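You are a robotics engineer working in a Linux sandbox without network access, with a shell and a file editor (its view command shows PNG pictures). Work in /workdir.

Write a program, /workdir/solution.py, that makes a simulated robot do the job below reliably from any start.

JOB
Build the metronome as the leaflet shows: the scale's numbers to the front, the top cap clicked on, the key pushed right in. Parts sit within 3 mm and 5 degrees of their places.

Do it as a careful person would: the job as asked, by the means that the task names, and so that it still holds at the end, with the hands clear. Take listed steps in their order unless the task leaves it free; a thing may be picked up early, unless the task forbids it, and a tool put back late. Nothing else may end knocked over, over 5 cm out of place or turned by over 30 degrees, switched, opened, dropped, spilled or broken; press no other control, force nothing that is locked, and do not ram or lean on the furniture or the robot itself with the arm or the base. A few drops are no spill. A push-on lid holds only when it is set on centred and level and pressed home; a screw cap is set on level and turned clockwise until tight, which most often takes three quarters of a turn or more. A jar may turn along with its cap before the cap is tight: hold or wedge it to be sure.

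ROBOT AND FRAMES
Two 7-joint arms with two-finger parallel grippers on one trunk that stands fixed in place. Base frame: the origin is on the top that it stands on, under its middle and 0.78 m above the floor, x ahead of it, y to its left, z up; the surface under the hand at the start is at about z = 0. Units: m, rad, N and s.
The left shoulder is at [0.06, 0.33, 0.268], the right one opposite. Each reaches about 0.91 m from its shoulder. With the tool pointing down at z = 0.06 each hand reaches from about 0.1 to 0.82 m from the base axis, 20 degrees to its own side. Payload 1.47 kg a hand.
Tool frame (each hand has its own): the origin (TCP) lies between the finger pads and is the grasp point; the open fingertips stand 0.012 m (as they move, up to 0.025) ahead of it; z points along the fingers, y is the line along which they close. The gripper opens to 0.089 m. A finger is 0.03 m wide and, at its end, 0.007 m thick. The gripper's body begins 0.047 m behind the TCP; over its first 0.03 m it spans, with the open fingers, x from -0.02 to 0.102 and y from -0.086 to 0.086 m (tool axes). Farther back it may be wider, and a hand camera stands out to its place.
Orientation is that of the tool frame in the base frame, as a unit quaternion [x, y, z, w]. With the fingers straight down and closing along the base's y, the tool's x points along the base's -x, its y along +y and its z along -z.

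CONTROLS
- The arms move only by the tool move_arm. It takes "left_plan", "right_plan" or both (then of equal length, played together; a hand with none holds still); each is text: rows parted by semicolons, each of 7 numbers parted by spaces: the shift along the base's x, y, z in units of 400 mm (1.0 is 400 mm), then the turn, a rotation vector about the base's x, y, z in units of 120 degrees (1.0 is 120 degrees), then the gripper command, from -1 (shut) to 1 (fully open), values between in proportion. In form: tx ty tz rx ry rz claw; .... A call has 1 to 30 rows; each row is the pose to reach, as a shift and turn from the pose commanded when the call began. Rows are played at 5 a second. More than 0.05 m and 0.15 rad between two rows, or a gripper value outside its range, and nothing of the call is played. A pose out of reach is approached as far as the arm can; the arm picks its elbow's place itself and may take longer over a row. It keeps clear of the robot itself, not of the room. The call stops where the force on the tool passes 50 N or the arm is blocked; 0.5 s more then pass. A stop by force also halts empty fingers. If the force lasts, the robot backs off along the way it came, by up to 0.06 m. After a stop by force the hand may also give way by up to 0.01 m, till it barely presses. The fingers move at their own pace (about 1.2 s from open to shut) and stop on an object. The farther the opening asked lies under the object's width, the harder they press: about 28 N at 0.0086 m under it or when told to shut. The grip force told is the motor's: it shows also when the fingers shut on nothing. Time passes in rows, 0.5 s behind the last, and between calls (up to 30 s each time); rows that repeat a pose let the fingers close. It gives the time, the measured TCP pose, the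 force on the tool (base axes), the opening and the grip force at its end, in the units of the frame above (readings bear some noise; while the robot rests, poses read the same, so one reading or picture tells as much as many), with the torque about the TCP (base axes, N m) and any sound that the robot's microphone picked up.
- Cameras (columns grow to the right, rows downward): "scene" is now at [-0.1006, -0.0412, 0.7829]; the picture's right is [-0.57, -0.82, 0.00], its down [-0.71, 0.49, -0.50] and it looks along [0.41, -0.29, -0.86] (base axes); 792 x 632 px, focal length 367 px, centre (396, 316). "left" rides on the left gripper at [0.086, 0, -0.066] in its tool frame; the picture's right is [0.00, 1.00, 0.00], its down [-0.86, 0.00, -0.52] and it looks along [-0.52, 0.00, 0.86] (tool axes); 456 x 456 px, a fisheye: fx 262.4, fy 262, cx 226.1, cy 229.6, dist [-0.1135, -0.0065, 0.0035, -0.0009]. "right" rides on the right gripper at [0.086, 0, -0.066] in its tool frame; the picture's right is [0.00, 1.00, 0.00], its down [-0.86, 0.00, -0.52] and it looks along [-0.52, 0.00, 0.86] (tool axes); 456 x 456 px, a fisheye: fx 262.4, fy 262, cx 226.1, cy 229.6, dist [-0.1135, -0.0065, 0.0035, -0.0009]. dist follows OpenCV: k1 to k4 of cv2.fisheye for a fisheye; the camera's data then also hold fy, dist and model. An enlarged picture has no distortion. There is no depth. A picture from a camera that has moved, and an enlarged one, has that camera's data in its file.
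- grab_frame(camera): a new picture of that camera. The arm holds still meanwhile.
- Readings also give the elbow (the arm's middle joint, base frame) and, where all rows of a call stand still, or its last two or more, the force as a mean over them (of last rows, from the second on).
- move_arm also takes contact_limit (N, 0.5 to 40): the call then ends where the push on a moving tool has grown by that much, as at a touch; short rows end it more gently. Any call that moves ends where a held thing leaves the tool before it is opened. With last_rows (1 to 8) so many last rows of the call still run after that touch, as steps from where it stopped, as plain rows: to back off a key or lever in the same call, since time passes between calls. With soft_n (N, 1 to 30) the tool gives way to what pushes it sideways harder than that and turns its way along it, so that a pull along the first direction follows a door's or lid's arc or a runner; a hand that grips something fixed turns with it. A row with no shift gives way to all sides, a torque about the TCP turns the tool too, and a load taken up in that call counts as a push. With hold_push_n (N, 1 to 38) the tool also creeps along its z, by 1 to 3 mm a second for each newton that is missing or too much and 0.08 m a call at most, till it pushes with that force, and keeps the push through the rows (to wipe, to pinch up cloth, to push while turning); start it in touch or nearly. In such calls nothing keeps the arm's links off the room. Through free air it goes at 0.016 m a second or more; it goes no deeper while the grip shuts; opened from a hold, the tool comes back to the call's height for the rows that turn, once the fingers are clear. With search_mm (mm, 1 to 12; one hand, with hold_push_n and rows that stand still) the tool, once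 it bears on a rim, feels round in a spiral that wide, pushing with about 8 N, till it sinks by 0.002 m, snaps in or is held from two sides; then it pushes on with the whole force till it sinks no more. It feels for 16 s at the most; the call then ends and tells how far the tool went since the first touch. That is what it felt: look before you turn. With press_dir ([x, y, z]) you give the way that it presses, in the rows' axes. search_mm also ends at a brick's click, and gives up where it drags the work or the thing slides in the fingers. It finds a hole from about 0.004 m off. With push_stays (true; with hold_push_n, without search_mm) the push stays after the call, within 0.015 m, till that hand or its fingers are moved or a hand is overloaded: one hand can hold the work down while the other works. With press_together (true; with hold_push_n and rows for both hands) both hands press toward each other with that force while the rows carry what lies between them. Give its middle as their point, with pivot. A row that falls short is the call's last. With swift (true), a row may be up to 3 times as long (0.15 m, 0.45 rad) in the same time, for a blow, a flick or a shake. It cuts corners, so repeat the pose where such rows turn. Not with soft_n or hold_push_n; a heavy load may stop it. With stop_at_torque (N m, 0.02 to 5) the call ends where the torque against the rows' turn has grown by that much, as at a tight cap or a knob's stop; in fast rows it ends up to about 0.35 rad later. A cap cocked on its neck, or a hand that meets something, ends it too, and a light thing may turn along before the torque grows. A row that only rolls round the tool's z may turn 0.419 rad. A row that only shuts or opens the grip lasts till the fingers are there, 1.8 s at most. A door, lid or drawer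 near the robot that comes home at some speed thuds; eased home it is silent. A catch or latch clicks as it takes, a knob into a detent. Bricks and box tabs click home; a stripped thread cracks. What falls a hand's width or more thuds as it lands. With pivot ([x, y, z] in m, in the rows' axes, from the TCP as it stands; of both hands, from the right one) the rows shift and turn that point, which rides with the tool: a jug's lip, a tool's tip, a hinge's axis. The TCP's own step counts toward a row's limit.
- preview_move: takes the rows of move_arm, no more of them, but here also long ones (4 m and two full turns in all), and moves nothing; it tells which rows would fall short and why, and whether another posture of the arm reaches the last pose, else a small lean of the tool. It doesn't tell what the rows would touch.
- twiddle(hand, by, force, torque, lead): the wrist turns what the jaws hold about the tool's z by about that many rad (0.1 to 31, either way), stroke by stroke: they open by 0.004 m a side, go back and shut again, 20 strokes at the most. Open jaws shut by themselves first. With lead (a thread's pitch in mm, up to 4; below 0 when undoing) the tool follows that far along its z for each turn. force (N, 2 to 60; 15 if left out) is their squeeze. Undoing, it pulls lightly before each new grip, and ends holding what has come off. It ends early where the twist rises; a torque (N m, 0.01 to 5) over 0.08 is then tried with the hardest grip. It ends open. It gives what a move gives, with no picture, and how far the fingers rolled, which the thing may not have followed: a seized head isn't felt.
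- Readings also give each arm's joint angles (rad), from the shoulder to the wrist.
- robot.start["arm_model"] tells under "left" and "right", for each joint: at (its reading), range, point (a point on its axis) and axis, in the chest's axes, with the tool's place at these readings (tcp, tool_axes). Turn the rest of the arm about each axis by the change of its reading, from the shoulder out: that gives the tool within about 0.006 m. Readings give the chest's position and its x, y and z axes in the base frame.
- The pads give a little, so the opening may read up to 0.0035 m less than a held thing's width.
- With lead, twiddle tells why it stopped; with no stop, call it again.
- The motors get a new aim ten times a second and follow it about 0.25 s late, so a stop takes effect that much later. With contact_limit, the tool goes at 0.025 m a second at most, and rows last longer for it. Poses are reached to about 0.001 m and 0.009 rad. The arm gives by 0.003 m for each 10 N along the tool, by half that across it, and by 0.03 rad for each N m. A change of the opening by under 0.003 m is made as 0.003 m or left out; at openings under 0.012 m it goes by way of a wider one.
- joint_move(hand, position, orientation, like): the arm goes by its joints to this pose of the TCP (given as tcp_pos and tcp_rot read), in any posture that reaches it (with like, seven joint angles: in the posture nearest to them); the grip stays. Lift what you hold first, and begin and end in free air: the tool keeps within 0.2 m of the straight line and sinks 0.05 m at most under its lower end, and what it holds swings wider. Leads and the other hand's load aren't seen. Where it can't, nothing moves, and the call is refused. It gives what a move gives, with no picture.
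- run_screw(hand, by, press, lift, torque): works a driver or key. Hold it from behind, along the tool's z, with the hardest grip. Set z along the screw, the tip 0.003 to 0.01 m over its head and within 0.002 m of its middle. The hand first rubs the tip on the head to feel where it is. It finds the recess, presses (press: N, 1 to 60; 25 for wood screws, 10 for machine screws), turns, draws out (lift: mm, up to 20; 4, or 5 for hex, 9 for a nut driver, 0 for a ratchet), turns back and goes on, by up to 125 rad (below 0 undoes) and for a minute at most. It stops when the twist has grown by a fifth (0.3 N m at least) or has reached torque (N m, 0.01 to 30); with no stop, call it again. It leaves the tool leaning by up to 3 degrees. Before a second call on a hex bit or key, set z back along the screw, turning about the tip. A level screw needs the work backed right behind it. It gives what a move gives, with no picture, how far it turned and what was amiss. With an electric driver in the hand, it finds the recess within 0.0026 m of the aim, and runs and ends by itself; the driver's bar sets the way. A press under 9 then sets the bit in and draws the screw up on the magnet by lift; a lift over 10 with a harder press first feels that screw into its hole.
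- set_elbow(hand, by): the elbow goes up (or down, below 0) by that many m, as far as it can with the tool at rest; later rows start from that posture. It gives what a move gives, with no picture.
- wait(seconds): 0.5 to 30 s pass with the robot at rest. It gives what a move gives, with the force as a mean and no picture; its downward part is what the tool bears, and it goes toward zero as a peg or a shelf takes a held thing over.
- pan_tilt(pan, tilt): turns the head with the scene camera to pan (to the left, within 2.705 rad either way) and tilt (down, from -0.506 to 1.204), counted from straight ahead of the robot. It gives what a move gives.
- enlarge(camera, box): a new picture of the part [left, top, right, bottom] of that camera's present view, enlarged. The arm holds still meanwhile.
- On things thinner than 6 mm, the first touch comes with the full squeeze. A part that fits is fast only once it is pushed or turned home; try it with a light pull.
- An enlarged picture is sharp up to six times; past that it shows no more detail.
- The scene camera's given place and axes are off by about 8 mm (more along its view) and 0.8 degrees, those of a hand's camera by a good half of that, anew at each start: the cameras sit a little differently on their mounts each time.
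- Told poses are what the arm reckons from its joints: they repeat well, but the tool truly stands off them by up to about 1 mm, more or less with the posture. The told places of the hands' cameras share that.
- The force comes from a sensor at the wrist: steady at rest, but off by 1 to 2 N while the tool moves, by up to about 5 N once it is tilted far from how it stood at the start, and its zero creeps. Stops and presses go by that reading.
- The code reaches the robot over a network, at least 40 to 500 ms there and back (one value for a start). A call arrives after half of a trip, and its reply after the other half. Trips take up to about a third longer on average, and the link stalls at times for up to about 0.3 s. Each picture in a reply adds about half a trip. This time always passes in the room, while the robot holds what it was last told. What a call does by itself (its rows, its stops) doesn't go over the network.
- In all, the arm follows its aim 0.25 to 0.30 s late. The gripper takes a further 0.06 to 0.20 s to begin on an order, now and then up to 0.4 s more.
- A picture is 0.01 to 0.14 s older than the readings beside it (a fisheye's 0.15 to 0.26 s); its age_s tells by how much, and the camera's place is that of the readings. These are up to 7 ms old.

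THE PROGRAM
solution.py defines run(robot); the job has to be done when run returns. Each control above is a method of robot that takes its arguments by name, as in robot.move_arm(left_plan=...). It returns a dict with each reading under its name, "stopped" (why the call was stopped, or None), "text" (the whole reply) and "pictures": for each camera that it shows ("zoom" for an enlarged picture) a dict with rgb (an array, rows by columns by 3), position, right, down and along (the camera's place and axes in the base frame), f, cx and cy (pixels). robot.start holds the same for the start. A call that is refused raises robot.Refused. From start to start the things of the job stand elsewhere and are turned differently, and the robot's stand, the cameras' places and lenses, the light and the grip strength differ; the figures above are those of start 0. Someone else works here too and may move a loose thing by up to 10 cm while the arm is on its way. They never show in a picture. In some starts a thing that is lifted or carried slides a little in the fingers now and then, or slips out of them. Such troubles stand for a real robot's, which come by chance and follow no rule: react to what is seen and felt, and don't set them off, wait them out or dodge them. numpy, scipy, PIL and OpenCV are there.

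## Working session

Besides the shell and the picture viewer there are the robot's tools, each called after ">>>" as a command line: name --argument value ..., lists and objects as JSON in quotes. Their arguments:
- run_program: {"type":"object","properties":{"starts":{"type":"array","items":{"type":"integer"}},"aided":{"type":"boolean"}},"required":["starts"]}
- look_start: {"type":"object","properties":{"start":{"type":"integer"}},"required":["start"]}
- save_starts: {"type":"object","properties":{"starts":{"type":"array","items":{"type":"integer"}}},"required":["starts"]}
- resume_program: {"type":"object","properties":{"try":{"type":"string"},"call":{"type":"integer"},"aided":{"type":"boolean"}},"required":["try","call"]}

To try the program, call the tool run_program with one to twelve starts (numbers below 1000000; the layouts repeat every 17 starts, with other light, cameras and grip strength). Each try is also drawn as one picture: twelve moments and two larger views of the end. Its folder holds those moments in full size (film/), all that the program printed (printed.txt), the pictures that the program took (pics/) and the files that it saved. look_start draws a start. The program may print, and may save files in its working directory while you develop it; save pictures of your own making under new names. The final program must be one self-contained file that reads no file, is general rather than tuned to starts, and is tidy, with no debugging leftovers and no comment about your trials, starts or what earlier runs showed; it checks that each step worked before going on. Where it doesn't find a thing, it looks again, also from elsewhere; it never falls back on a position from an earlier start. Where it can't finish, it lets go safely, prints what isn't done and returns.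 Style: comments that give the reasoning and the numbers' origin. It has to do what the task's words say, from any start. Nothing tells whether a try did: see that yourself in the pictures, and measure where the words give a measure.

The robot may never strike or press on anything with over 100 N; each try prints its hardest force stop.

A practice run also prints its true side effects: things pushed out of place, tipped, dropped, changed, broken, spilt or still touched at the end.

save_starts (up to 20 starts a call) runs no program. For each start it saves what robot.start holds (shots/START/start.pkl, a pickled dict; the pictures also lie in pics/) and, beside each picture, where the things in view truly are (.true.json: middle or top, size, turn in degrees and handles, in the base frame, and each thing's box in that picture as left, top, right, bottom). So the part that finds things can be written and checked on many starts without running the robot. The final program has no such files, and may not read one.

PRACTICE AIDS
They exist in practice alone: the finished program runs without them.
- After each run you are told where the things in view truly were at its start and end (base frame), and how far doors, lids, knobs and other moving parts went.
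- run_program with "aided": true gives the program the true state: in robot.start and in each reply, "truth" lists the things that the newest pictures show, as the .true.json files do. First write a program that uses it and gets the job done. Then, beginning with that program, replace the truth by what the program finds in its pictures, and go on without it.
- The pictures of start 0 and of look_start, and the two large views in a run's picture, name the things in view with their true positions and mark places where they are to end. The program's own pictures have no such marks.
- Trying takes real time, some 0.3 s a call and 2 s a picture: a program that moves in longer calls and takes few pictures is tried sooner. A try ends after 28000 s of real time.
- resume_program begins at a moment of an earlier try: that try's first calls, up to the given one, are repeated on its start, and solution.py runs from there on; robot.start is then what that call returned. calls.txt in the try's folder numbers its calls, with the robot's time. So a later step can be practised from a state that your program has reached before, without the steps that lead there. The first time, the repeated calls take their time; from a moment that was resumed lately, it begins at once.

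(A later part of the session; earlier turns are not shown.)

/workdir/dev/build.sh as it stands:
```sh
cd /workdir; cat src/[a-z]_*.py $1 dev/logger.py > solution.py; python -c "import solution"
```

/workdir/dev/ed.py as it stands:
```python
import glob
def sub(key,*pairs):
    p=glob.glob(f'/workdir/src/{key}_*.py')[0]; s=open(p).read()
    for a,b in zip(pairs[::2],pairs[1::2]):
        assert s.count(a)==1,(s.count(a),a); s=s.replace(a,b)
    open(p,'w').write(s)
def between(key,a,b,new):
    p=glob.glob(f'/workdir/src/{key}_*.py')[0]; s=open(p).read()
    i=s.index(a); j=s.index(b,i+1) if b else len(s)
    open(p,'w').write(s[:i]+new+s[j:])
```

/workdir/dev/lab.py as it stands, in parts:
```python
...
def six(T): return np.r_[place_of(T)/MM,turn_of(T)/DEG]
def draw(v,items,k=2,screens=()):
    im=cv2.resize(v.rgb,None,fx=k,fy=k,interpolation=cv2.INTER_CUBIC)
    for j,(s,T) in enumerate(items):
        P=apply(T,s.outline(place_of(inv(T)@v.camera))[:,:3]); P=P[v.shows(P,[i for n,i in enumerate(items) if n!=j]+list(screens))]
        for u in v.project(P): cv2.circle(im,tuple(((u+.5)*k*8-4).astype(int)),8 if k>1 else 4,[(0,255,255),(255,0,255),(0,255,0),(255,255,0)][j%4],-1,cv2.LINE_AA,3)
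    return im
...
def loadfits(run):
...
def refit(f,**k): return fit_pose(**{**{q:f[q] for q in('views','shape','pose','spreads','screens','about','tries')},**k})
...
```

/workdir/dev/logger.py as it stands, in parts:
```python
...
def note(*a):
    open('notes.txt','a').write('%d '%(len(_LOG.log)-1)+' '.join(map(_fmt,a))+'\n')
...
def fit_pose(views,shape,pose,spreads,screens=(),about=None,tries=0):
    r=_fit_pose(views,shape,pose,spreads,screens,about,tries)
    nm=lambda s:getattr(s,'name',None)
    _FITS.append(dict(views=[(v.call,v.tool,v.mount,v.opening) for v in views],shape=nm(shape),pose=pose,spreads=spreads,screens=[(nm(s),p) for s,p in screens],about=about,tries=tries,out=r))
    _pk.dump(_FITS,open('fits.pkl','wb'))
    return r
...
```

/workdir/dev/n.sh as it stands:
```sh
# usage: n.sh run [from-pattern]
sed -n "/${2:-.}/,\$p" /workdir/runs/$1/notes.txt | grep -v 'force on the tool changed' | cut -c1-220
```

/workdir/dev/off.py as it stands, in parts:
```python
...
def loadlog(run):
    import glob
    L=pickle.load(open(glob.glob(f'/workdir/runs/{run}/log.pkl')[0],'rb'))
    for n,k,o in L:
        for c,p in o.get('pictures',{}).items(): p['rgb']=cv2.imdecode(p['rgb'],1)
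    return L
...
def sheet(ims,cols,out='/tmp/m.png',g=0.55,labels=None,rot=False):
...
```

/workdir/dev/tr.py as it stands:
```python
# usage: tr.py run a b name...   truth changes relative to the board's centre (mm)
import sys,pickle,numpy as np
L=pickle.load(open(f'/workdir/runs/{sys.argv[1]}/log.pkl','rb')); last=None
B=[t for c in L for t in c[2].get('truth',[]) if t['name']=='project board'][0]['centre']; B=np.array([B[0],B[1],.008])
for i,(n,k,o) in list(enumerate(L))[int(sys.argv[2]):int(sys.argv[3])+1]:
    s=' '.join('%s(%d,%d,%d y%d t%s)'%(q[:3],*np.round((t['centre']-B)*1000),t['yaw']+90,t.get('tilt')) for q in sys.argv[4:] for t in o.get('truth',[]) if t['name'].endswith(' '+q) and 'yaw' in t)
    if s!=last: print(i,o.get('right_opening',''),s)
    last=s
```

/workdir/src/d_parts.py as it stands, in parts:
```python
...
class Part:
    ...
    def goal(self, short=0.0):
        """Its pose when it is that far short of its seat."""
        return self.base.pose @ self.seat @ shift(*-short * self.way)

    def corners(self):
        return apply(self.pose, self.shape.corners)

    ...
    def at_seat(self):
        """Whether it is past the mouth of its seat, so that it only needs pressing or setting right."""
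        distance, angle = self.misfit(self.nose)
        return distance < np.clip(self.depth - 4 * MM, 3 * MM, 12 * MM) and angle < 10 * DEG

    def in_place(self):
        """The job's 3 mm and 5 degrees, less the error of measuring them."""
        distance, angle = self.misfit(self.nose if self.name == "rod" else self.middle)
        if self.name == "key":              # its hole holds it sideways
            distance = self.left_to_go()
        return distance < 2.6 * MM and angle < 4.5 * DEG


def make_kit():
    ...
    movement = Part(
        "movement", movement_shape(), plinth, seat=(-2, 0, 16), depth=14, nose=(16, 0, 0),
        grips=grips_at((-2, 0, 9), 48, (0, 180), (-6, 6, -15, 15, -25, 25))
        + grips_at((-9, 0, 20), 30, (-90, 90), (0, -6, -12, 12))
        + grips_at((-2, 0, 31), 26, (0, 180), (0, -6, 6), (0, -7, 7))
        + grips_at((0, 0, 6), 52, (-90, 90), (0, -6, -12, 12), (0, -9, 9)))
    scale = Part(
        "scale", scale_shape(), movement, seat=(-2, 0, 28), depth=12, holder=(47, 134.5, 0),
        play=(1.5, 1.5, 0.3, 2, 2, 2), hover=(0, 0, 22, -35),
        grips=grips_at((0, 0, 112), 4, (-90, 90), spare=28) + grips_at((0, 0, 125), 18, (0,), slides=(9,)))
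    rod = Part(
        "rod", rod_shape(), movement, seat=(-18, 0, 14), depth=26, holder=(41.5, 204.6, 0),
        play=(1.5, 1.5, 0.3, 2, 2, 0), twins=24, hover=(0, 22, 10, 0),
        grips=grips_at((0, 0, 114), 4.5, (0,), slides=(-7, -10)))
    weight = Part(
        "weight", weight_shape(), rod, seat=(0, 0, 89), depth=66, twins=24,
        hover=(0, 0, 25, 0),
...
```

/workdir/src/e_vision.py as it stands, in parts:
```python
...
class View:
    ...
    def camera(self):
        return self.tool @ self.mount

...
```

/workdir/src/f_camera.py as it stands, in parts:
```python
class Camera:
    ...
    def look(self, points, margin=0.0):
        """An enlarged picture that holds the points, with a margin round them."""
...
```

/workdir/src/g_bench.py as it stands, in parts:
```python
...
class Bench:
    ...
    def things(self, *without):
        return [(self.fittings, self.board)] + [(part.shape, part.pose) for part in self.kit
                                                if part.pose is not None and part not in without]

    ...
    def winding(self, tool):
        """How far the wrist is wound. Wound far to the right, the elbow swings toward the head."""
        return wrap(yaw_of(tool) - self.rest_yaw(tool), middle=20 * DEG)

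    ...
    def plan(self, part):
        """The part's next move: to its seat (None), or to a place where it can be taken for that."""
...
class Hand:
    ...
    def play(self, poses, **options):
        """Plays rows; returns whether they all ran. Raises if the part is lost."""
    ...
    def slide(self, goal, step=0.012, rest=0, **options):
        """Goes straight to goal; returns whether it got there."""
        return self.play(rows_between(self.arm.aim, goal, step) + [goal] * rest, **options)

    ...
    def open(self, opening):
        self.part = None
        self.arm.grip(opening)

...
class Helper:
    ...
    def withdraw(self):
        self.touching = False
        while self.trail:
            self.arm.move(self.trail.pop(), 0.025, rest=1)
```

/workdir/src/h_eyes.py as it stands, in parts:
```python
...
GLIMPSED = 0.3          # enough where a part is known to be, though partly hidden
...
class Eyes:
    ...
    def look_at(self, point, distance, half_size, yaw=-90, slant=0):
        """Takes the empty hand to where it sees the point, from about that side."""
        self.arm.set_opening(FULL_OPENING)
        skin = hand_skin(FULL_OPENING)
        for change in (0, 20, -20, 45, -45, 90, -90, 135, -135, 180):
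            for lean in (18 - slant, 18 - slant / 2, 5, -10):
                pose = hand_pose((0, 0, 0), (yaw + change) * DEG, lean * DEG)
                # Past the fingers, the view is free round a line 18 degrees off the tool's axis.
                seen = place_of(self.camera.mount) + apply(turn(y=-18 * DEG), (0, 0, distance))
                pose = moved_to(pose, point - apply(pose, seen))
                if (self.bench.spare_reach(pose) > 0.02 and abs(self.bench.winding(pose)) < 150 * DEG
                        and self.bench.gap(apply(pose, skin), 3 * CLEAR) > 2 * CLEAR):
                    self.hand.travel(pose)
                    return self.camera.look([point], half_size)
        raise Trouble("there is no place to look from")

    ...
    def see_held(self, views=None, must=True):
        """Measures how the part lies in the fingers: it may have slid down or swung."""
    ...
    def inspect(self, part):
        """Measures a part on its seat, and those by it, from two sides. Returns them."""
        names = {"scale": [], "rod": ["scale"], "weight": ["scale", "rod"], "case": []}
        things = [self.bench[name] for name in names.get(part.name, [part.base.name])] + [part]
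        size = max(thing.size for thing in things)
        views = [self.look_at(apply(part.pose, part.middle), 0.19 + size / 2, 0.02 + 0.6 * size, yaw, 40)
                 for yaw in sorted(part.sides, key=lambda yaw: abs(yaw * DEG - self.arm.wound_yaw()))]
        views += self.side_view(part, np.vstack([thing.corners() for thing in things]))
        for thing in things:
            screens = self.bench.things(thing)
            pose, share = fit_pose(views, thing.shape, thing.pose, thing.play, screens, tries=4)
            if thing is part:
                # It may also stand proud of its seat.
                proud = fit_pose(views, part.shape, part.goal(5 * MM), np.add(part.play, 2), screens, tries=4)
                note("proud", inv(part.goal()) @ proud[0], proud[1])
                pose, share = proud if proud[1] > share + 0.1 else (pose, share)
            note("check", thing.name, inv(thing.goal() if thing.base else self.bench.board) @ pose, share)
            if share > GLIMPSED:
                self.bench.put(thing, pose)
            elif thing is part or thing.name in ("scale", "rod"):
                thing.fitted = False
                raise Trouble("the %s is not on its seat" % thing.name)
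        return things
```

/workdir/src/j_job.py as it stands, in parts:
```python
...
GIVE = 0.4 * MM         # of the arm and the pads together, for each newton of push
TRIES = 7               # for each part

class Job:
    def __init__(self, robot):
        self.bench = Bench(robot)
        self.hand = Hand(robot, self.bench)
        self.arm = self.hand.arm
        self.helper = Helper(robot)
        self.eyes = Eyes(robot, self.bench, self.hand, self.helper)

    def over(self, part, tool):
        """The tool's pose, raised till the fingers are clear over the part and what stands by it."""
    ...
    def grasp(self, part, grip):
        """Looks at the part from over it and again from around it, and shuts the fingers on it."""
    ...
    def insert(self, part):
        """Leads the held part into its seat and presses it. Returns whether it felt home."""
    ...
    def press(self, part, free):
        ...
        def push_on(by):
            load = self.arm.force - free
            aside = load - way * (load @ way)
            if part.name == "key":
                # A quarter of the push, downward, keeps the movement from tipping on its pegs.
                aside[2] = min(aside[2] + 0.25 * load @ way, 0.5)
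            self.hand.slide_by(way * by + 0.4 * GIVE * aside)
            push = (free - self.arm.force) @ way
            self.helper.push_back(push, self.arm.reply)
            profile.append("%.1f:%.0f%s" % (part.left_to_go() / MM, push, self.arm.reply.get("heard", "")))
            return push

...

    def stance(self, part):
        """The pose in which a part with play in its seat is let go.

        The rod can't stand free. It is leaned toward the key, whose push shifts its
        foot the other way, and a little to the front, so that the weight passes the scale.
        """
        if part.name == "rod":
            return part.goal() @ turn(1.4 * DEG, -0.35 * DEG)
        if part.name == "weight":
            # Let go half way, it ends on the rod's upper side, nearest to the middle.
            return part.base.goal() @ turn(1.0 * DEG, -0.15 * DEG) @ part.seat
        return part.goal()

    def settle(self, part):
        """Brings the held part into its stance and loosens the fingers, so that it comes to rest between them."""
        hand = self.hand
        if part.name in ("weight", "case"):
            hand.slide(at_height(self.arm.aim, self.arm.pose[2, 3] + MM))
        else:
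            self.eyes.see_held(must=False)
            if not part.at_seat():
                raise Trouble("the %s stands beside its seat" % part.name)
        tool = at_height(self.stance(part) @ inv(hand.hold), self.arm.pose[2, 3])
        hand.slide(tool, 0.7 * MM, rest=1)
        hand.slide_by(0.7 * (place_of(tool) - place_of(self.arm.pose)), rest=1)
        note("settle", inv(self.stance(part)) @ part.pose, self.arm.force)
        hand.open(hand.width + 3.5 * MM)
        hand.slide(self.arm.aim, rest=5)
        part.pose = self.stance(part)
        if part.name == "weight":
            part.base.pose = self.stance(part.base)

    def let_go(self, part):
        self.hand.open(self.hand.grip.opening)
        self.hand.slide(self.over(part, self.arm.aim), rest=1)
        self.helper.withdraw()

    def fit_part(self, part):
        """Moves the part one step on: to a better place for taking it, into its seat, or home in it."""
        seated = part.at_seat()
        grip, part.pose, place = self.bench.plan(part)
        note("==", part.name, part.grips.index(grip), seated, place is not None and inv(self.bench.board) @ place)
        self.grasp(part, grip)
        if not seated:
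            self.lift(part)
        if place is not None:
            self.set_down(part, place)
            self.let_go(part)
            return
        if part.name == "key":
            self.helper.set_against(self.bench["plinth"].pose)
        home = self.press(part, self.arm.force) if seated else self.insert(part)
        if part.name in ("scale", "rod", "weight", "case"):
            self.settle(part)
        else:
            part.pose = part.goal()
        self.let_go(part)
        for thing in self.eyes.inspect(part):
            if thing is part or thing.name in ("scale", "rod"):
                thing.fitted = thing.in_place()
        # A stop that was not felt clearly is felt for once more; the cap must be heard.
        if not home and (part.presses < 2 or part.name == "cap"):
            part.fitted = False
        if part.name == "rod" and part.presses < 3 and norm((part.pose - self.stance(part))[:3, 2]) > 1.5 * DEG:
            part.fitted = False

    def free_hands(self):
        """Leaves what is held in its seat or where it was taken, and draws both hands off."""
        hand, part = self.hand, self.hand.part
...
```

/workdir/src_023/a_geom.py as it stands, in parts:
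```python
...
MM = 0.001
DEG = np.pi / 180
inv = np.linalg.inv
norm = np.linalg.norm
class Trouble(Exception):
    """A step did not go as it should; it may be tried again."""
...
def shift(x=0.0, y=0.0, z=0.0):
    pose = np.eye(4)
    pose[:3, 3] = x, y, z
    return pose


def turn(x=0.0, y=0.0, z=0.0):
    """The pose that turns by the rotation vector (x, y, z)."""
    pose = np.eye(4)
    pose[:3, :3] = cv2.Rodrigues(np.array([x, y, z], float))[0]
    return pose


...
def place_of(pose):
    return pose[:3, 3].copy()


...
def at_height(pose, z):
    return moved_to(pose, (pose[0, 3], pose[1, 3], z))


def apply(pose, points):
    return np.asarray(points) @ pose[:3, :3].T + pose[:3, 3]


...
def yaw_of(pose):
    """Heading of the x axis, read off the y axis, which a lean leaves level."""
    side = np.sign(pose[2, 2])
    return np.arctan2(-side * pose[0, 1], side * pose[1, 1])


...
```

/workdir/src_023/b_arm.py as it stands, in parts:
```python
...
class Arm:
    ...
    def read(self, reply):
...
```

>>> resume_program --try "025_start9" --call 277 --aided true

```text
start 9: the program ran to its end; ended at 606 s after 29 calls; force stops 0; side effects: none; picture: runs/026_start9/film.png
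truly, at the start (base frame, m): clockwork movement middle [0.256, -0.204, 0.028], turned -174.0 degrees; tempo scale middle [0.309, -0.175, 0.083], turned -90.0 degrees; pendulum rod middle [0.302, -0.103, 0.086], turned -90.0 degrees; sliding weight middle [0.197, -0.015, 0.016], turned 99.0 degrees; pyramid case middle [0.272, -0.485, 0.1], turned -96.0 degrees; winding key middle [0.212, -0.601, 0.022], turned -90.0 degrees; top cap middle [0.297, -0.595, 0.022], turned -90.0 degrees; mug middle [0.588, -0.119, 0.588], turned -95.0 degrees; desk calculator seven button middle [0.559, -0.268, 0.561], slid to -0.0 (shut 0.0, open 0.003); rechargeable battery middle [0.565, 0.257, 0.547], turned -87.0 degrees; desk calculator eight button middle [0.585, -0.265, 0.561], slid to -0.0 (shut 0.0, open 0.003); desk calculator four button middle [0.562, -0.294, 0.561], slid to -0.0 (shut 0.0, open 0.003); bench lamp middle [0.501, 0.01, 0.228], turned -90.0 degrees; desk calculator middle [0.6, -0.282, 0.549], turned 5.0 degrees; silver bangle middle [0.28, -0.82, 0.006], turned 0.0 degrees
truly, at the end (base frame, m): clockwork movement middle [0.258, -0.31, 0.044], turned -88.0 degrees; tempo scale middle [0.256, -0.31, 0.127], turned -88.0 degrees; pendulum rod middle [0.241, -0.313, 0.115], turned -106.0 degrees; sliding weight middle [0.242, -0.313, 0.135], turned 67.0 degrees; pyramid case middle [0.259, -0.311, 0.116], turned -90.0 degrees; winding key middle [0.259, -0.354, 0.046], turned -85.0 degrees; top cap middle [0.246, -0.311, 0.219], turned -90.0 degrees; metronome plinth middle [0.26, -0.309, 0.023], turned -90.0 degrees; project board middle [0.259, -0.31, 0.019], turned -90.0 degrees; leaflet middle [0.45, -0.31, 0.154], turned -90.0 degrees; ultrasonic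 cleaner middle [0.478, -0.66, 0.06], turned -90.0 degrees; ultrasonic cleaner start button middle [0.407, -0.72, 0.048], slid to -0.0 (shut 0.0, open 0.003); ultrasonic cleaner lid middle [0.497, -0.66, 0.124], turned to -0.0 degrees (shut 0.0, open 100.0); bench lamp switch middle [0.573, -0.037, 0.022], slid to -0.0 (shut 0.0, open 0.002); bench lamp middle [0.501, 0.01, 0.228], turned -90.0 degrees; battery charger plug middle [0.688, -0.38, 0.15], turned -90.0 degrees
truly, parts that move: desk calculator seven button slides from 0 (shut) to 3 (open) mm: -0 at the start, -0 to -0 on the way, -0 at the end; desk calculator eight button slides from 0 (shut) to 3 (open) mm: -0 at the start, -0 to -0 on the way, -0 at the end; desk calculator four button slides from 0 (shut) to 3 (open) mm: -0 at the start, -0 to -0 on the way, -0 at the end; ultrasonic cleaner start button slides from 0 (shut) to 3 (open) mm: -0 at the start, -0 to -0 on the way, -0 at the end; ultrasonic cleaner lid turns from 0 (shut) to 100 (open) degrees: -0 at the start, -0 to -0 on the way, -0 at the end; bench lamp switch slides from 0 (shut) to 2 (open) mm: -0 at the start, -0 to -0 on the way, -0 at the end
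03] p0 mov(0,2 y-2 t0) rod(1,1 y-20 t2) wei(2,0 y154 t2) sca(0,2 y-2 t0) key(-2,1 y-1 t2)
hold t522 [ 1.4 -2.4 -1.2] [-0.17, -0.01, -0.03] p0 mov(0,2 y-2 t0) rod(1,1 y-20 t2) wei(2,0 y154 t2) sca(0,2 y-2 t0) key(-2,1 y-1 t2)
hold t524 [ 1.2 -2.4 -1.1] [-0.17, -0.02, -0.04] p0 mov(0,1 y-2 t0) rod(1,0 y-20 t2) wei(2,-1 y154 t2) sca(0,1 y-2 t0) key(-2,0 y-1 t2)
hold t526 [ 1.3 -2.3 -1. ] [-0.17, -0.01, -0.03] p0 mov(0,1 y-2 t0) rod(1,0 y-20 t2) wei(2,0 y154 t2) sca(0,1 y-2 t0) key(-2,0 y-1 t2)
tip1.5 t528 [ 0.5 -0.9 -0.3] [0.0, 0.01, 0.01] p0 mov(0,1 y-2 t0) rod(1,-1 y-20 t2) wei(2,-1 y154 t2) sca(0,1 y-2 t0) key(-1,0 y-1 t2)
tip1.0 t529 [ 0.3 -0.5  0.9] [0.07, 0.0, 0.04] p0 mov(0,1 y-2 t0) rod(1,-1 y-20 t2) wei(2,-1 y154 t2) sca(0,1 y-2 t0) key(-1,0 y-1 t1)
tip0.5 t530 [ 0.5 -0.4  1.5] [0.12, -0.02, -0.03] p0 mov(0,1 y-2 t0) rod(1,-1 y-20 t2) wei(2,-1 y154 t2) sca(0,1 y-2 t0) key(-1,0 y-1 t0)
tip0.0 t531 [ 0.4 -0.3  2.5] [0.2, -0.01, 0.0] p0 mov(0,1 y-2 t0) rod(1,-1 y-20 t2) wei(2,-1 y154 t2) sca(0,1 y-2 t0) key(-1,0 y-1 t0)
tip-0.3 t533 [0.3 0.2 2.7] [0.16, -0.01, 0.0] p0 mov(0,1 y-2 t0) rod(1,-1 y-20 t2) wei(2,-1 y154 t2) sca(0,1 y-2 t0) key(-1,0 y-1 t1)
yaw1.0 t534 [0.2 1.5 1.9] [0.06, 0.0, 0.05] p0 mov(0,0 y-2 t0) rod(1,-1 y-20 t2) wei(2,-1 y154 t2) sca(0,0 y-2 t0) key(-1,-1 y0 t0)
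yaw2.0 t535 [0.3 1.2 2.1] [0.19, 0.01, 0.03] p0 mov(0,0 y-1 t0) rod(1,-1 y-19 t2) wei(2,-2 y154 t2) sca(0,0 y-1 t0) key(0,-1 y1 t0)
yaw3.0 t536 [0.3 1.9 1.9] [0.2, 0.0, 0.04] p0 mov(0,0 y-1 t0) rod(1,-2 y-19 t2) wei(2,-2 y155 t2) sca(0,0 y-1 t0) key(0,-1 y2 t0)
yaw4.0 t537 [0.9 1.3 2.1] [0.15, -0.01, -0.05] p0 mov(0,-1 y0 t0) rod(1,-3 y-18 t2) wei(2,-3 y156 t2) sca(0,-1 y0 t0) key(1,-2 y3 t1)
yaw5.0 t539 [0.4 0.4 2.1] [0.04, 0.0, -0.02] p0 mov(0,-1 y1 t0) rod(1,-3 y-17 t2) wei(2,-3 y156 t2) sca(0,-1 y1 t0) key(2,-2 y4 t1)
yaw6.0 t540 [0.6 0.7 2.2] [0.11, 0.0, -0.04] p0 mov(0,-1 y2 t0) rod(1,-4 y-16 t2) wei(2,-4 y157 t2) sca(0,-1 y2 t0) key(3,-2 y5 t1)
open t541 [ 0.3 -0.1  0.1] [-0.01, -0.01, 0.01] p0 mov(0,-1 y2 t0) rod(1,-4 y-16 t2) wei(2,-4 y157 t2) sca(0,-1 y2 t0) key(3,-2 y5 t1)
wait t563 [ 0.3 -0.1  0.1] [-0.01, -0.01, 0.01] p0 mov(0,-1 y2 t0) rod(1,-4 y-16 t2) wei(2,-4 y157 t2) sca(0,-1 y2 t0) key(3,-2 y5 t1)
wait t584 [ 0.2 -0.2  0.1] [0.0, -0.02, 0.0] p0 mov(0,-1 y2 t0) rod(1,-4 y-16 t2) wei(2,-4 y157 t2) sca(0,-1 y2 t0) key(3,-2 y5 t1)
wait t606 [ 0.3 -0.1  0.1] [0.0, -0.01, 0.01] p0 mov(0,-1 y2 t0) rod(1,-4 y-16 t2) wei(2,-4 y157 t2) sca(0,-1 y2 t0) key(3,-2 y5 t1)
```

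```bash
cd /workdir && for r in 023_start16 023_start14 022_start12 025_start9; do echo $r; sh dev/n.sh $r '== weight' | grep 'settle\|base rod\|== \|check [rw]' | head -8| cut -c1-100; a=$(grep '== weight' runs/$r/notes.txt | tail -1 | cut -d' ' -f1); b=$(grep '== key' runs/$r/notes.txt | head -1 | cut -d' ' -f1); python3 dev/tr.py $r $((a+10)) $((b+10)) movement rod weight | awk 'NF>8' | cut -c1-110 | uniq -f2; done
```

```text
023_start16
108 == weight 0 False False
122 base rod [0.5 -0.9 0.1 -0.5 0.0 0.0] 0.69
132 settle [-0.2 -0.3 -0.2 0.3 -0.1 0.1] [-0.1 0.0 -0.4]
141 check rod [0.4 -0.2 -0.0 0.4 0.6 0.0] 0.59
141 check weight [0.0 0.4 0.0 0.6 -0.7 0.0] 0.53
141 == case 0 False False
163 settle [1.0 0.0 0.7 -0.1 -0.1 0.3] [-0.1 0.2 -1.2]
172 == cap 8 False False
118  mov(-2,-1,36 y1 t0) rod(-20,-2,108 y-15 t1) wei(-21,73,220 y112 t2)
120 0.0196 mov(-2,-1,36 y1 t0) rod(-20,-2,108 y-15 t1) wei(-20,-6,218 y112 t2)
123 0.0196 mov(-2,-1,36 y1 t0) rod(-20,-2,108 y-15 t1) wei(-20,-5,218 y112 t2)
124 0.0196 mov(-2,-1,36 y1 t0) rod(-20,-3,108 y-15 t1) wei(-20,-4,160 y112 t2)
125 0.0196 mov(-2,-1,36 y1 t0) rod(-19,-2,107 y-15 t1) wei(-19,-3,127 y112 t2)
126 0.0196 mov(-2,-1,36 y1 t0) rod(-19,-3,107 y-15 t2) wei(-19,-3,127 y112 t2)
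127 0.0196 mov(-2,-1,36 y1 t0) rod(-19,-3,107 y-15 t2) wei(-18,-3,127 y112 t2)
128 0.0196 mov(-2,-1,36 y1 t0) rod(-20,-3,107 y-15 t2) wei(-19,-4,127 y112 t2)
129 0.0196 mov(-2,-1,36 y1 t0) rod(-20,-3,107 y-15 t2) wei(-20,-4,127 y112 t2)
130 0.0196 mov(-2,-1,36 y1 t0) rod(-20,-3,108 y-15 t2) wei(-20,-4,128 y112 t1)
131 0.0196 mov(-2,-1,36 y1 t0) rod(-20,-2,108 y-15 t1) wei(-20,-2,128 y112 t2)
132 0.0196 mov(-2,-1,36 y1 t0) rod(-20,-2,108 y-15 t1) wei(-20,-2,128 y112 t1)
133 0.0227 mov(-2,-1,36 y1 t0) rod(-20,-1,108 y-15 t0) wei(-19,0,127 y112 t0)
134 0.0227 mov(-2,-1,36 y1 t0) rod(-19,-1,108 y-15 t1) wei(-19,0,127 y112 t1)
135 0.0287 mov(-2,-1,36 y1 t0) rod(-19,-1,108 y-15 t1) wei(-18,0,127 y112 t1)
023_start14
114 == weight 0 False False
128 base rod [0.3 -0.3 0.0 0.1 -0.2 -0.0] 0.59
138 settle [0.0 0.8 -0.3 0.3 0.2 0.1] [-0.1 0.1 -1.0]
147 check rod [0.4 -0.3 0.0 1.3 0.6 0.0] 0.49
147 check weight [-0.1 0.2 0.0 -0.3 -0.7 0.0] 0.53
147 == case 1 False False
168 settle [0.3 -0.1 0.5 0.2 -0.1 -0.1] [-0.4 0.3 -1.6]
177 == cap 8 False False
124  mov(-2,-1,36 y0 t0) rod(-20,-2,108 y-15 t1) wei(-20,76,220 y-47 t1)
126 0.0206 mov(-2,-1,36 y0 t0) rod(-20,-2,108 y-15 t1) wei(-19,-4,218 y-47 t1)
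129 0.0206 mov(-2,-1,36 y0 t0) rod(-20,-2,108 y-15 t1) wei(-19,-5,218 y-47 t1)
130 0.0206 mov(-2,-1,36 y0 t0) rod(-19,-2,108 y-15 t2) wei(-19,-4,159 y-47 t1)
131 0.0206 mov(-2,-1,36 y0 t0) rod(-19,-2,107 y-15 t2) wei(-18,-3,127 y-47 t1)
132 0.0206 mov(-2,-1,36 y0 t0) rod(-18,-2,107 y-15 t2) wei(-18,-3,127 y-47 t1)
134 0.0206 mov(-2,-1,36 y0 t0) rod(-19,-2,107 y-15 t2) wei(-19,-3,127 y-47 t1)
135 0.0206 mov(-2,-1,36 y0 t0) rod(-19,-2,107 y-15 t1) wei(-19,-3,127 y-47 t1)
136 0.0206 mov(-2,-1,36 y0 t0) rod(-19,-3,108 y-15 t2) wei(-19,-3,128 y-47 t1)
138 0.0206 mov(-2,-1,36 y0 t0) rod(-19,-1,108 y-15 t1) wei(-19,-1,128 y-47 t1)
139 0.0241 mov(-2,-1,36 y0 t0) rod(-19,-2,107 y-15 t2) wei(-18,-3,127 y-47 t2)
022_start12
105 == weight 0 False False
119 base rod [-0.0 -0.1 -0.0 -0.2 -0.4 0.0] 0.57
129 settle [-0.4 -0.7 0.2 -0.2 -0.4 -0.1] [0.4 0.4 -0.5]
138 check rod [0.5 0.0 0.0 0.7 -1.4 0.1] 0.48
138 check weight [-0.1 0.0 0.0 -0.4 0.6 -0.0] 0.56
138 == case 0 False False
159 settle [-0.2 -0.4 0.6 -0.1 -0.0 0.1] [0.5 0.2 -1.6]
168 == cap 8 False False
115  mov(-2,0,36 y0 t0) rod(-22,1,108 y-15 t2) wei(-25,80,219 y67 t2)
117 0.0195 mov(-2,0,36 y0 t0) rod(-22,1,108 y-15 t2) wei(-25,1,219 y67 t2)
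119  mov(-2,0,36 y0 t0) rod(-22,1,108 y-15 t2) wei(-25,0,219 y67 t2)
120 0.0195 mov(-2,0,36 y0 t0) rod(-22,1,108 y-15 t2) wei(-26,1,219 y67 t2)
121 0.0195 mov(-2,0,36 y0 t0) rod(-22,0,108 y-15 t2) wei(-24,1,160 y67 t3)
122 0.0195 mov(-2,0,36 y0 t0) rod(-22,1,107 y-15 t2) wei(-22,1,127 y67 t3)
125 0.0195 mov(-2,0,36 y0 t0) rod(-22,0,107 y-15 t2) wei(-22,0,127 y67 t3)
126 0.0195 mov(-2,0,36 y0 t0) rod(-22,1,107 y-15 t2) wei(-23,1,127 y67 t3)
127 0.0195 mov(-2,0,36 y0 t0) rod(-22,0,108 y-15 t2) wei(-23,1,128 y67 t3)
128 0.0195 mov(-2,0,36 y0 t0) rod(-21,0,108 y-15 t1) wei(-21,0,127 y67 t1)
129 0.0195 mov(-2,0,36 y0 t0) rod(-21,-1,108 y-15 t1) wei(-21,-1,128 y67 t1)
130 0.0229 mov(-2,0,36 y0 t0) rod(-22,-1,108 y-15 t2) wei(-22,-1,127 y67 t2)
152 0.0542 mov(-2,0,36 y0 t0) rod(-22,-1,107 y-15 t2) wei(-22,-1,127 y67 t2)
155 0.0542 mov(-2,0,36 y0 t0) rod(-22,0,107 y-15 t2) wei(-22,-1,127 y67 t2)
189 0.0177 mov(-2,0,36 y0 t0) rod(-22,0,107 y-15 t2) wei(-22,0,127 y67 t2)
025_start9
130 == weight 0 False False
141 == weight 0 False False
154 base rod [0.6 0.4 -0.0 0.2 -0.3 -0.0] 0.59
164 settle [0.2 0.1 -0.0 0.0 -0.2 -0.3] [0.0 -0.3 0.0]
174 check rod [0.1 -0.5 -0.0 1.7 1.3 0.0] 0.53
174 check weight [-0.0 0.2 -0.2 -0.7 -1.4 -0.0] 0.53
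174 == case 0 False False
195 settle [0.3 -0.2 0.4 -0.1 -0.1 0.1] [0.4 -0.1 -1.0]
151 0.0191 mov(-2,0,36 y0 t0) rod(-20,-2,108 y-16 t2) wei(-20,-6,218 y156 t1)
155 0.0191 mov(-2,0,36 y0 t0) rod(-20,-2,108 y-16 t2) wei(-19,-6,219 y156 t1)
156 0.0191 mov(-2,0,36 y0 t0) rod(-19,-2,108 y-16 t2) wei(-19,-4,160 y156 t1)
157 0.0191 mov(-2,0,36 y0 t0) rod(-19,-2,107 y-17 t2) wei(-19,-4,127 y156 t1)
158 0.0191 mov(-2,0,36 y0 t0) rod(-19,-2,107 y-17 t2) wei(-18,-3,127 y156 t1)
159 0.0191 mov(-2,0,36 y0 t0) rod(-18,-2,107 y-17 t2) wei(-18,-3,127 y156 t1)
160 0.0191 mov(-2,0,36 y0 t0) rod(-19,-3,107 y-17 t2) wei(-18,-4,127 y156 t1)
162 0.0191 mov(-2,0,36 y0 t0) rod(-19,-2,108 y-17 t2) wei(-18,-4,128 y156 t1)
163 0.0191 mov(-2,0,36 y0 t0) rod(-19,-1,108 y-18 t1) wei(-19,-1,128 y156 t1)
165 0.0228 mov(-2,0,36 y0 t0) rod(-18,-2,107 y-18 t2) wei(-18,-2,127 y156 t2)
```

```bash
cd /workdir && cat > /tmp/a.py <<'E'
exec(open('/workdir/dev/lab.py').read())
ims=[]
for r in ('023_start14','023_start16','023_start2','023_start5'):
    F=loadfits(r); f=[f for f in F if f['name']=='weight'][-1]
    for v in f['views']: ims.append(draw(v,[(f['shape'],f['out'][0])],1) if r[-1]in'25' else v.rgb); print(r,six(v.tool),place_of(inv(f['pose'])@v.camera)/MM)
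sheet(ims,4,rot=True,g=.55)
E
python3 /tmp/a.py
```

```text
023_start14 [ 251.95 -293.62  266.9   -81.25  156.25    2.96] [-43.51 -64.99 205.22]
023_start14 [ 257.97 -323.62  266.61   52.99  167.57   -1.76] [-61.46  40.79 204.75]
023_start16 [ 252.44 -351.43  272.03  -52.57  167.54    1.88] [-63.11 -43.66 203.69]
023_start16 [ 248.14 -370.89  272.86   81.15  156.01   -2.87] [-43.24  61.81 204.65]
023_start2 [ 252.12 -348.53  274.21  -52.71  167.69    1.87] [-60.25 -44.48 205.05]
023_start2 [ 251.87 -366.81  274.44   81.39  156.09   -3.04] [-42.01  62.7  205.21]
023_start5 [ 249.37 -400.86  275.39  -53.    167.71    2.27] [-63.11 -46.38 205.2 ]
023_start5 [ 249.3  -417.61  275.42   81.5   155.99   -3.03] [-43.17  60.22 205.15]
```

View /tmp/m.png

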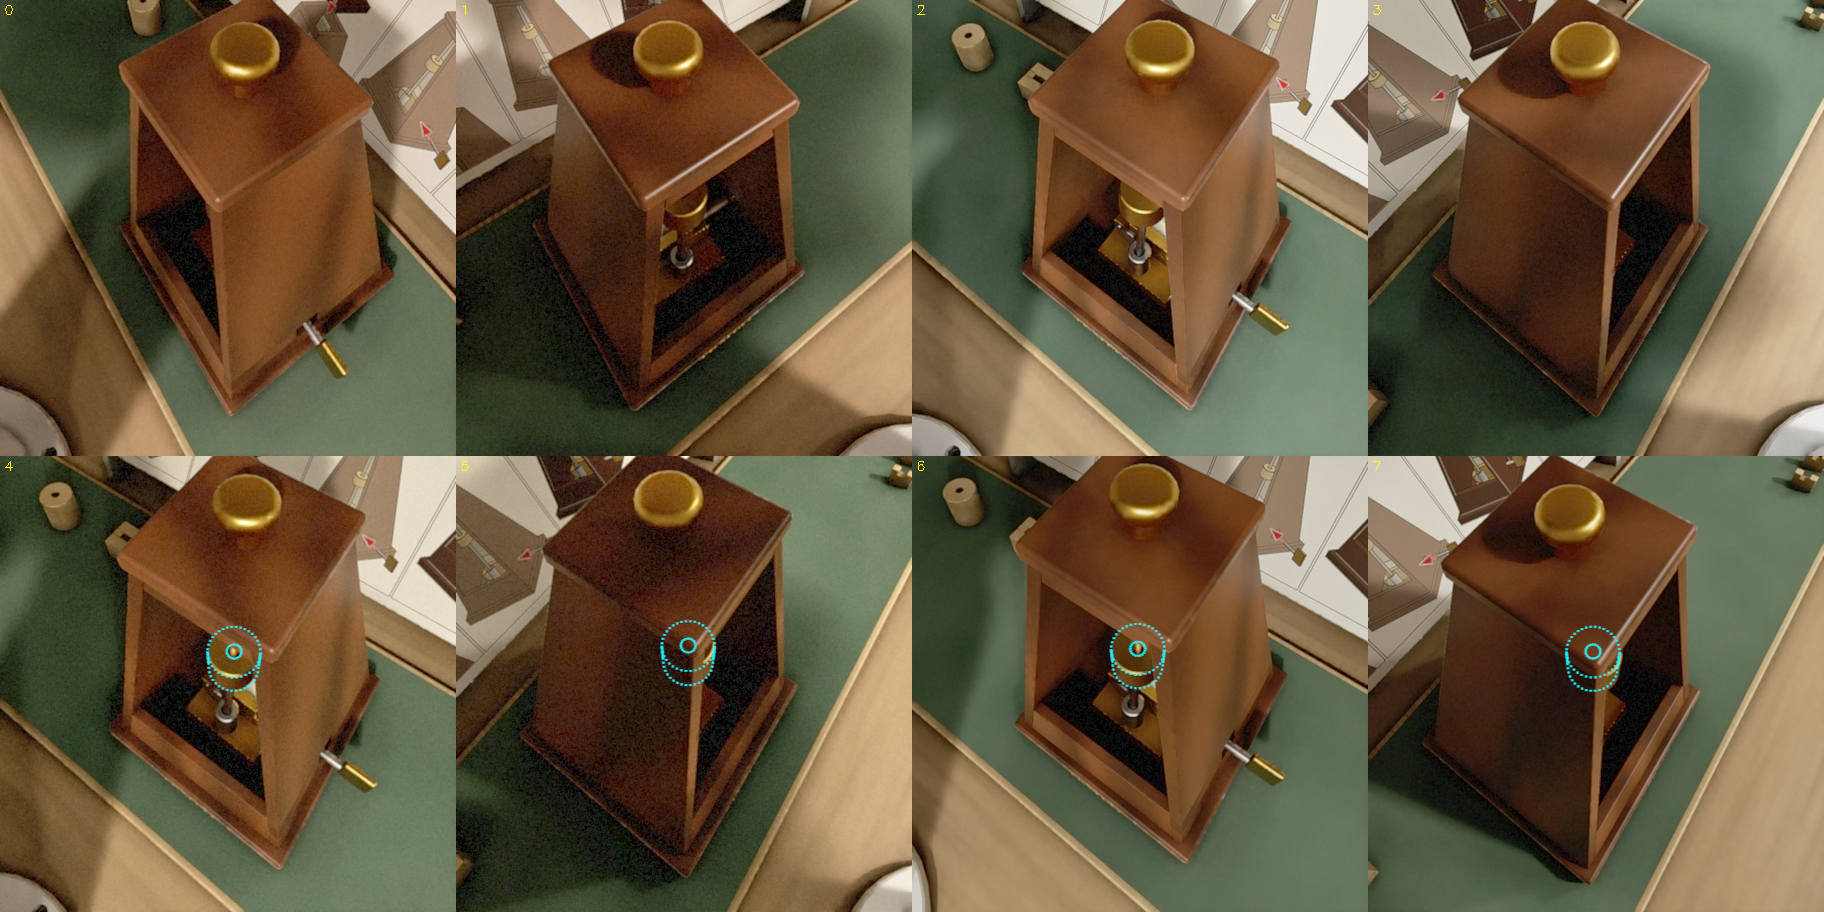

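```bash
cd /workdir && cat > /tmp/a.py <<'E'
exec(open('/workdir/dev/lab.py').read())
ims=[]
for r in ('025_start0','025_start11','025_start5','025_start9'):
    F=loadfits(r); L=loadlog(r)
    f=[f for f in F if f['call']==18][0]; ims.append(draw(f['views'][0],[(f['shape'],f['out'][0])],1))
    T=[t for c in L for t in c[2].get('truth',[]) if 'plinth' in t['name']][0]
    print(r,six(f['pose']),T['centre'],T['yaw'])
    for f in F:
        if len(f['views'])==3 and len(f['views'][2].hands)==2 and f['name'] in('scale','rod','weight') and f['spreads'][0]==1.5:
            p,s=refit(f,views=f['views'][:2]); v=f['views'][2]
            mid=shift(*apply(p,f['shape'].corners.mean(0)))
            q,s2=fit_pose([v],f['shape'],p,(2,0,2,0,1,0),f['screens'],mid); print('  ',f['call'],f['name'],six(inv(mid)@q@inv(p)@mid)[[0,2,4]],'%.2f %.2f'%(s,s2))
    if r[-1]=='0':
        f=[f for f in F if f['call']==70][0]; ex=[draw(v,[(f['shape'],f['out'][0])],1,f['screens']) for v in f['views']]
        f=[f for f in F if f['call']==61][0]; ex+=[draw(v,[(f['shape'],f['out'][0])],1,f['screens']) for v in f['views'][:2]]
sheet(ims+ex,4,rot=False,g=.55)
E
python3 /tmp/a.py
```

```text
025_start0 [ 258.88 -311.13    7.87   -0.01    0.02    0.22] [0.259, -0.31, 0.023] -90.0
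   82 scale [ 0.69  0.32 -0.23] 0.62 0.52
   104 scale [ 0.66  0.7  -0.33] 0.61 0.55
   137 scale [ 0.44  0.58 -0.02] 0.59 0.60
   137 rod [0.2  0.8  0.06] 0.55 0.50
   189 scale [ 0.34  0.08 -0.18] 0.54 0.64
   189 rod [0.26 0.92 0.08] 0.49 0.52
   189 weight [ 0.67 -0.19 -0.03] 0.54 0.59
025_start11 [ 259.2  -259.56    8.13    0.02    0.04    0.  ] [0.259, -0.26, 0.023] -90.0
   83 scale [ 0.05  0.07 -0.18] 0.73 0.66
   116 scale [-0.14 -0.05 -0.1 ] 0.73 0.64
   116 rod [-0.41 -0.09 -0.09] 0.60 0.62
   149 scale [ 0.   -0.06 -0.14] 0.70 0.63
   149 rod [-0.14  0.21 -0.02] 0.54 0.65
   149 weight [-0.08 -0.15 -0.07] 0.67 0.73
025_start5 [ 258.93 -407.85    7.99    0.03    0.03    0.59] [0.259, -0.41, 0.023] -90.0
   81 scale [-0.01 -0.86 -0.24] 0.63 0.74
   114 scale [-0.02 -0.78 -0.15] 0.60 0.74
   114 rod [-0.2  -0.36  0.18] 0.50 0.65
   147 scale [-0.35 -0.41  0.18] 0.59 0.69
   147 rod [-0.26 -0.62  0.13] 0.48 0.62
   147 weight [ 0.12 -0.51 -0.27] 0.44 0.68
   168 scale [ 0.23 -0.86 -0.2 ] 0.62 0.71
025_start9 [ 258.94 -310.96    8.11   -0.01    0.04   -0.05] [0.259, -0.31, 0.023] -90.0
   96 scale [ 0.11 -0.77 -0.19] 0.65 0.64
   130 scale [ 0.2  -0.85 -0.01] 0.68 0.70
   130 rod [-0.2  -0.79  0.17] 0.59 0.62
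   174 scale [ 0.15 -0.86 -0.04] 0.61 0.69
   174 rod [-0.42 -0.6   0.13] 0.48 0.60
   174 weight [ 0.03 -1.12  0.03] 0.55 0.67
```

View /tmp/m.png

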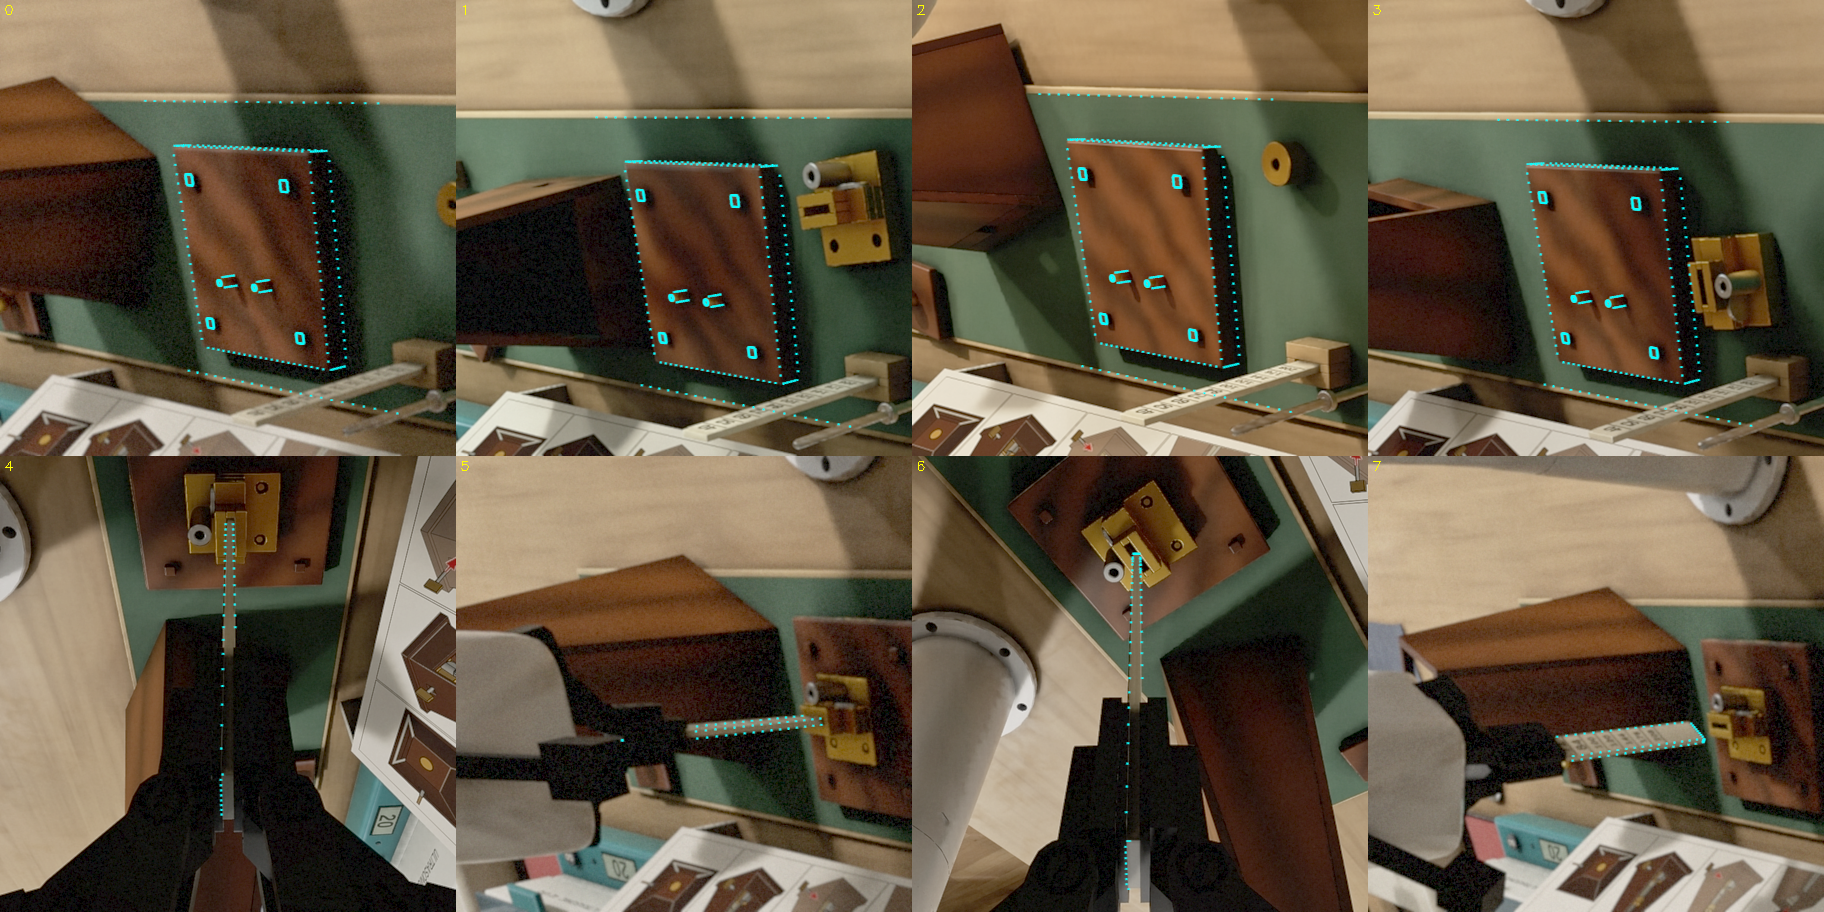

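```bash
cd /workdir && python3 - <<'E'
import sys; sys.path.insert(0,'dev')
from ed import *
sub('d',"hover=(0, 0, 22, -35)","hover=(0, 0, 22, -45)")
sub('h','abs(self.bench.winding(pose)) < 150 * DEG','self.bench.winding(pose) > -150 * DEG',
'''        return things
''','''        return things

    def weight_offset(self):
        """How far the weight is off its place on the plinth, as seen through the case's window."""
        plinth, weight = self.bench["plinth"], self.bench["weight"]
        place = weight.base.base.seat @ weight.base.seat @ weight.seat
        close = self.look_at(place_of(plinth.pose @ place), 0.26, 0.04, 165, 30)
        wide = self.camera.look(plinth.corners(), 0.02)
        base, _ = fit_pose([wide], plinth.shape, plinth.pose, plinth.play, self.bench.things(plinth), tries=3)
        pose, share = fit_pose([close], weight.shape, base @ place, (2.5, 2.5, 0.2, 1, 1, 0), tries=4)
        note("window", inv(base @ place) @ pose, share, inv(plinth.pose) @ base, _)
        if share < GLIMPSED:
            raise Trouble("the weight is not to be seen through the window")
        return place_of(inv(base @ place) @ pose)[:2]
''')
between('j','    def stance(','        tool = at_height(self.stance','''    def stance(self, part):
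        """The pose in which a part with play in its seat is let go.

        The rod can't stand free: it leans by 1.9 degrees in its bush. It is leaned
        away from the key, whose push would throw it that way, and a little to the
        front, so that the weight passes the scale.
        """
        if part.name == "rod":
            return part.goal() @ turn(-1.4 * DEG, -0.35 * DEG)
        if part.name == "weight":
            return part.base.goal() @ turn(-1.8 * DEG) @ part.seat
        return part.goal()

    def settle(self, part):
        """Brings the held part into its stance and loosens the fingers, so that it comes to rest between them."""
        hand = self.hand
        if part.name in ("weight", "case"):
            hand.slide(at_height(self.arm.aim, self.arm.pose[2, 3] + MM))
        if part.name in ("rod", "weight"):
            self.eyes.see_held(must=False)
            if not part.at_seat():
                raise Trouble("the %s is beside its seat" % part.name)
''')
sub('j','''    def let_go(self''','''    def steer(self, yaw):
        """Turns the movement to this yaw on its pegs, by the held key."""
        hand, plinth = self.hand, self.bench["plinth"].pose
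        slack = np.sign(yaw - self.movement_yaw) * KEY_PLAY
        # The key takes up its play and turns the movement about a point near the
        # pegs; then it is brought back straight, about the middle of its hole.
        for pivot, by in (((0.006, -0.005), yaw + slack - yaw_of(inv(plinth) @ hand.part.pose)),
                          ((-0.004, -0.016), -1.2 * slack)):
            about = plinth @ shift(*pivot)
            hand.play([about @ turn(z=angle) @ inv(about) @ self.arm.aim for angle in np.linspace(0, by, 16)])
            note("steer", by / DEG, self.arm.force, np.array(self.arm.reply["right_wrist_torque"]) * 100)
        self.movement_yaw = yaw

    def centre_weight(self, key):
        """Sees to it that the rod's foot stands against its lean, which brings the weight near the middle."""
        for _ in range(3):
            off = self.eyes.weight_offset()
            # A degree of the movement's yaw moves the rod's foot by 0.8 mm.
            yaw = np.clip(self.movement_yaw + off[1] / (0.8 * MM) * DEG, -PEG_PLAY, PEG_PLAY)
            if norm(off) < 2.4 * MM or abs(yaw - self.movement_yaw) < DEG:
                return
            grip, key.pose, _ = self.bench.plan(key)
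            self.grasp(key, grip)
            self.steer(yaw)
            self.let_go(key)
            self.eyes.inspect(key)
            key.fitted = key.in_place()

    def let_go(self''',
'''        else:
            part.pose = part.goal()
''','''        else:
            if part.name == "key":
                self.helper.withdraw()
                self.movement_yaw = -PEG_PLAY       # where the push has turned it
                self.steer(PEG_PLAY)
            part.pose = part.goal()
''',
'''1.5 * DEG:
            part.fitted = False
''','''1.5 * DEG:
            part.fitted = False
        if part.name == "key" and part.fitted:
            self.centre_weight(part)
''',
'''TRIES = 7 ''','''PEG_PLAY = 2.2 * DEG    # how far the movement can turn on its pegs, either way
KEY_PLAY = 3 * DEG      # and the key in its hole
TRIES = 7 ''',
'''self.hand, self.helper)
''','''self.hand, self.helper)
        self.movement_yaw = 0.0
''')
E
sh dev/build.sh
```

```text
(no output)
```

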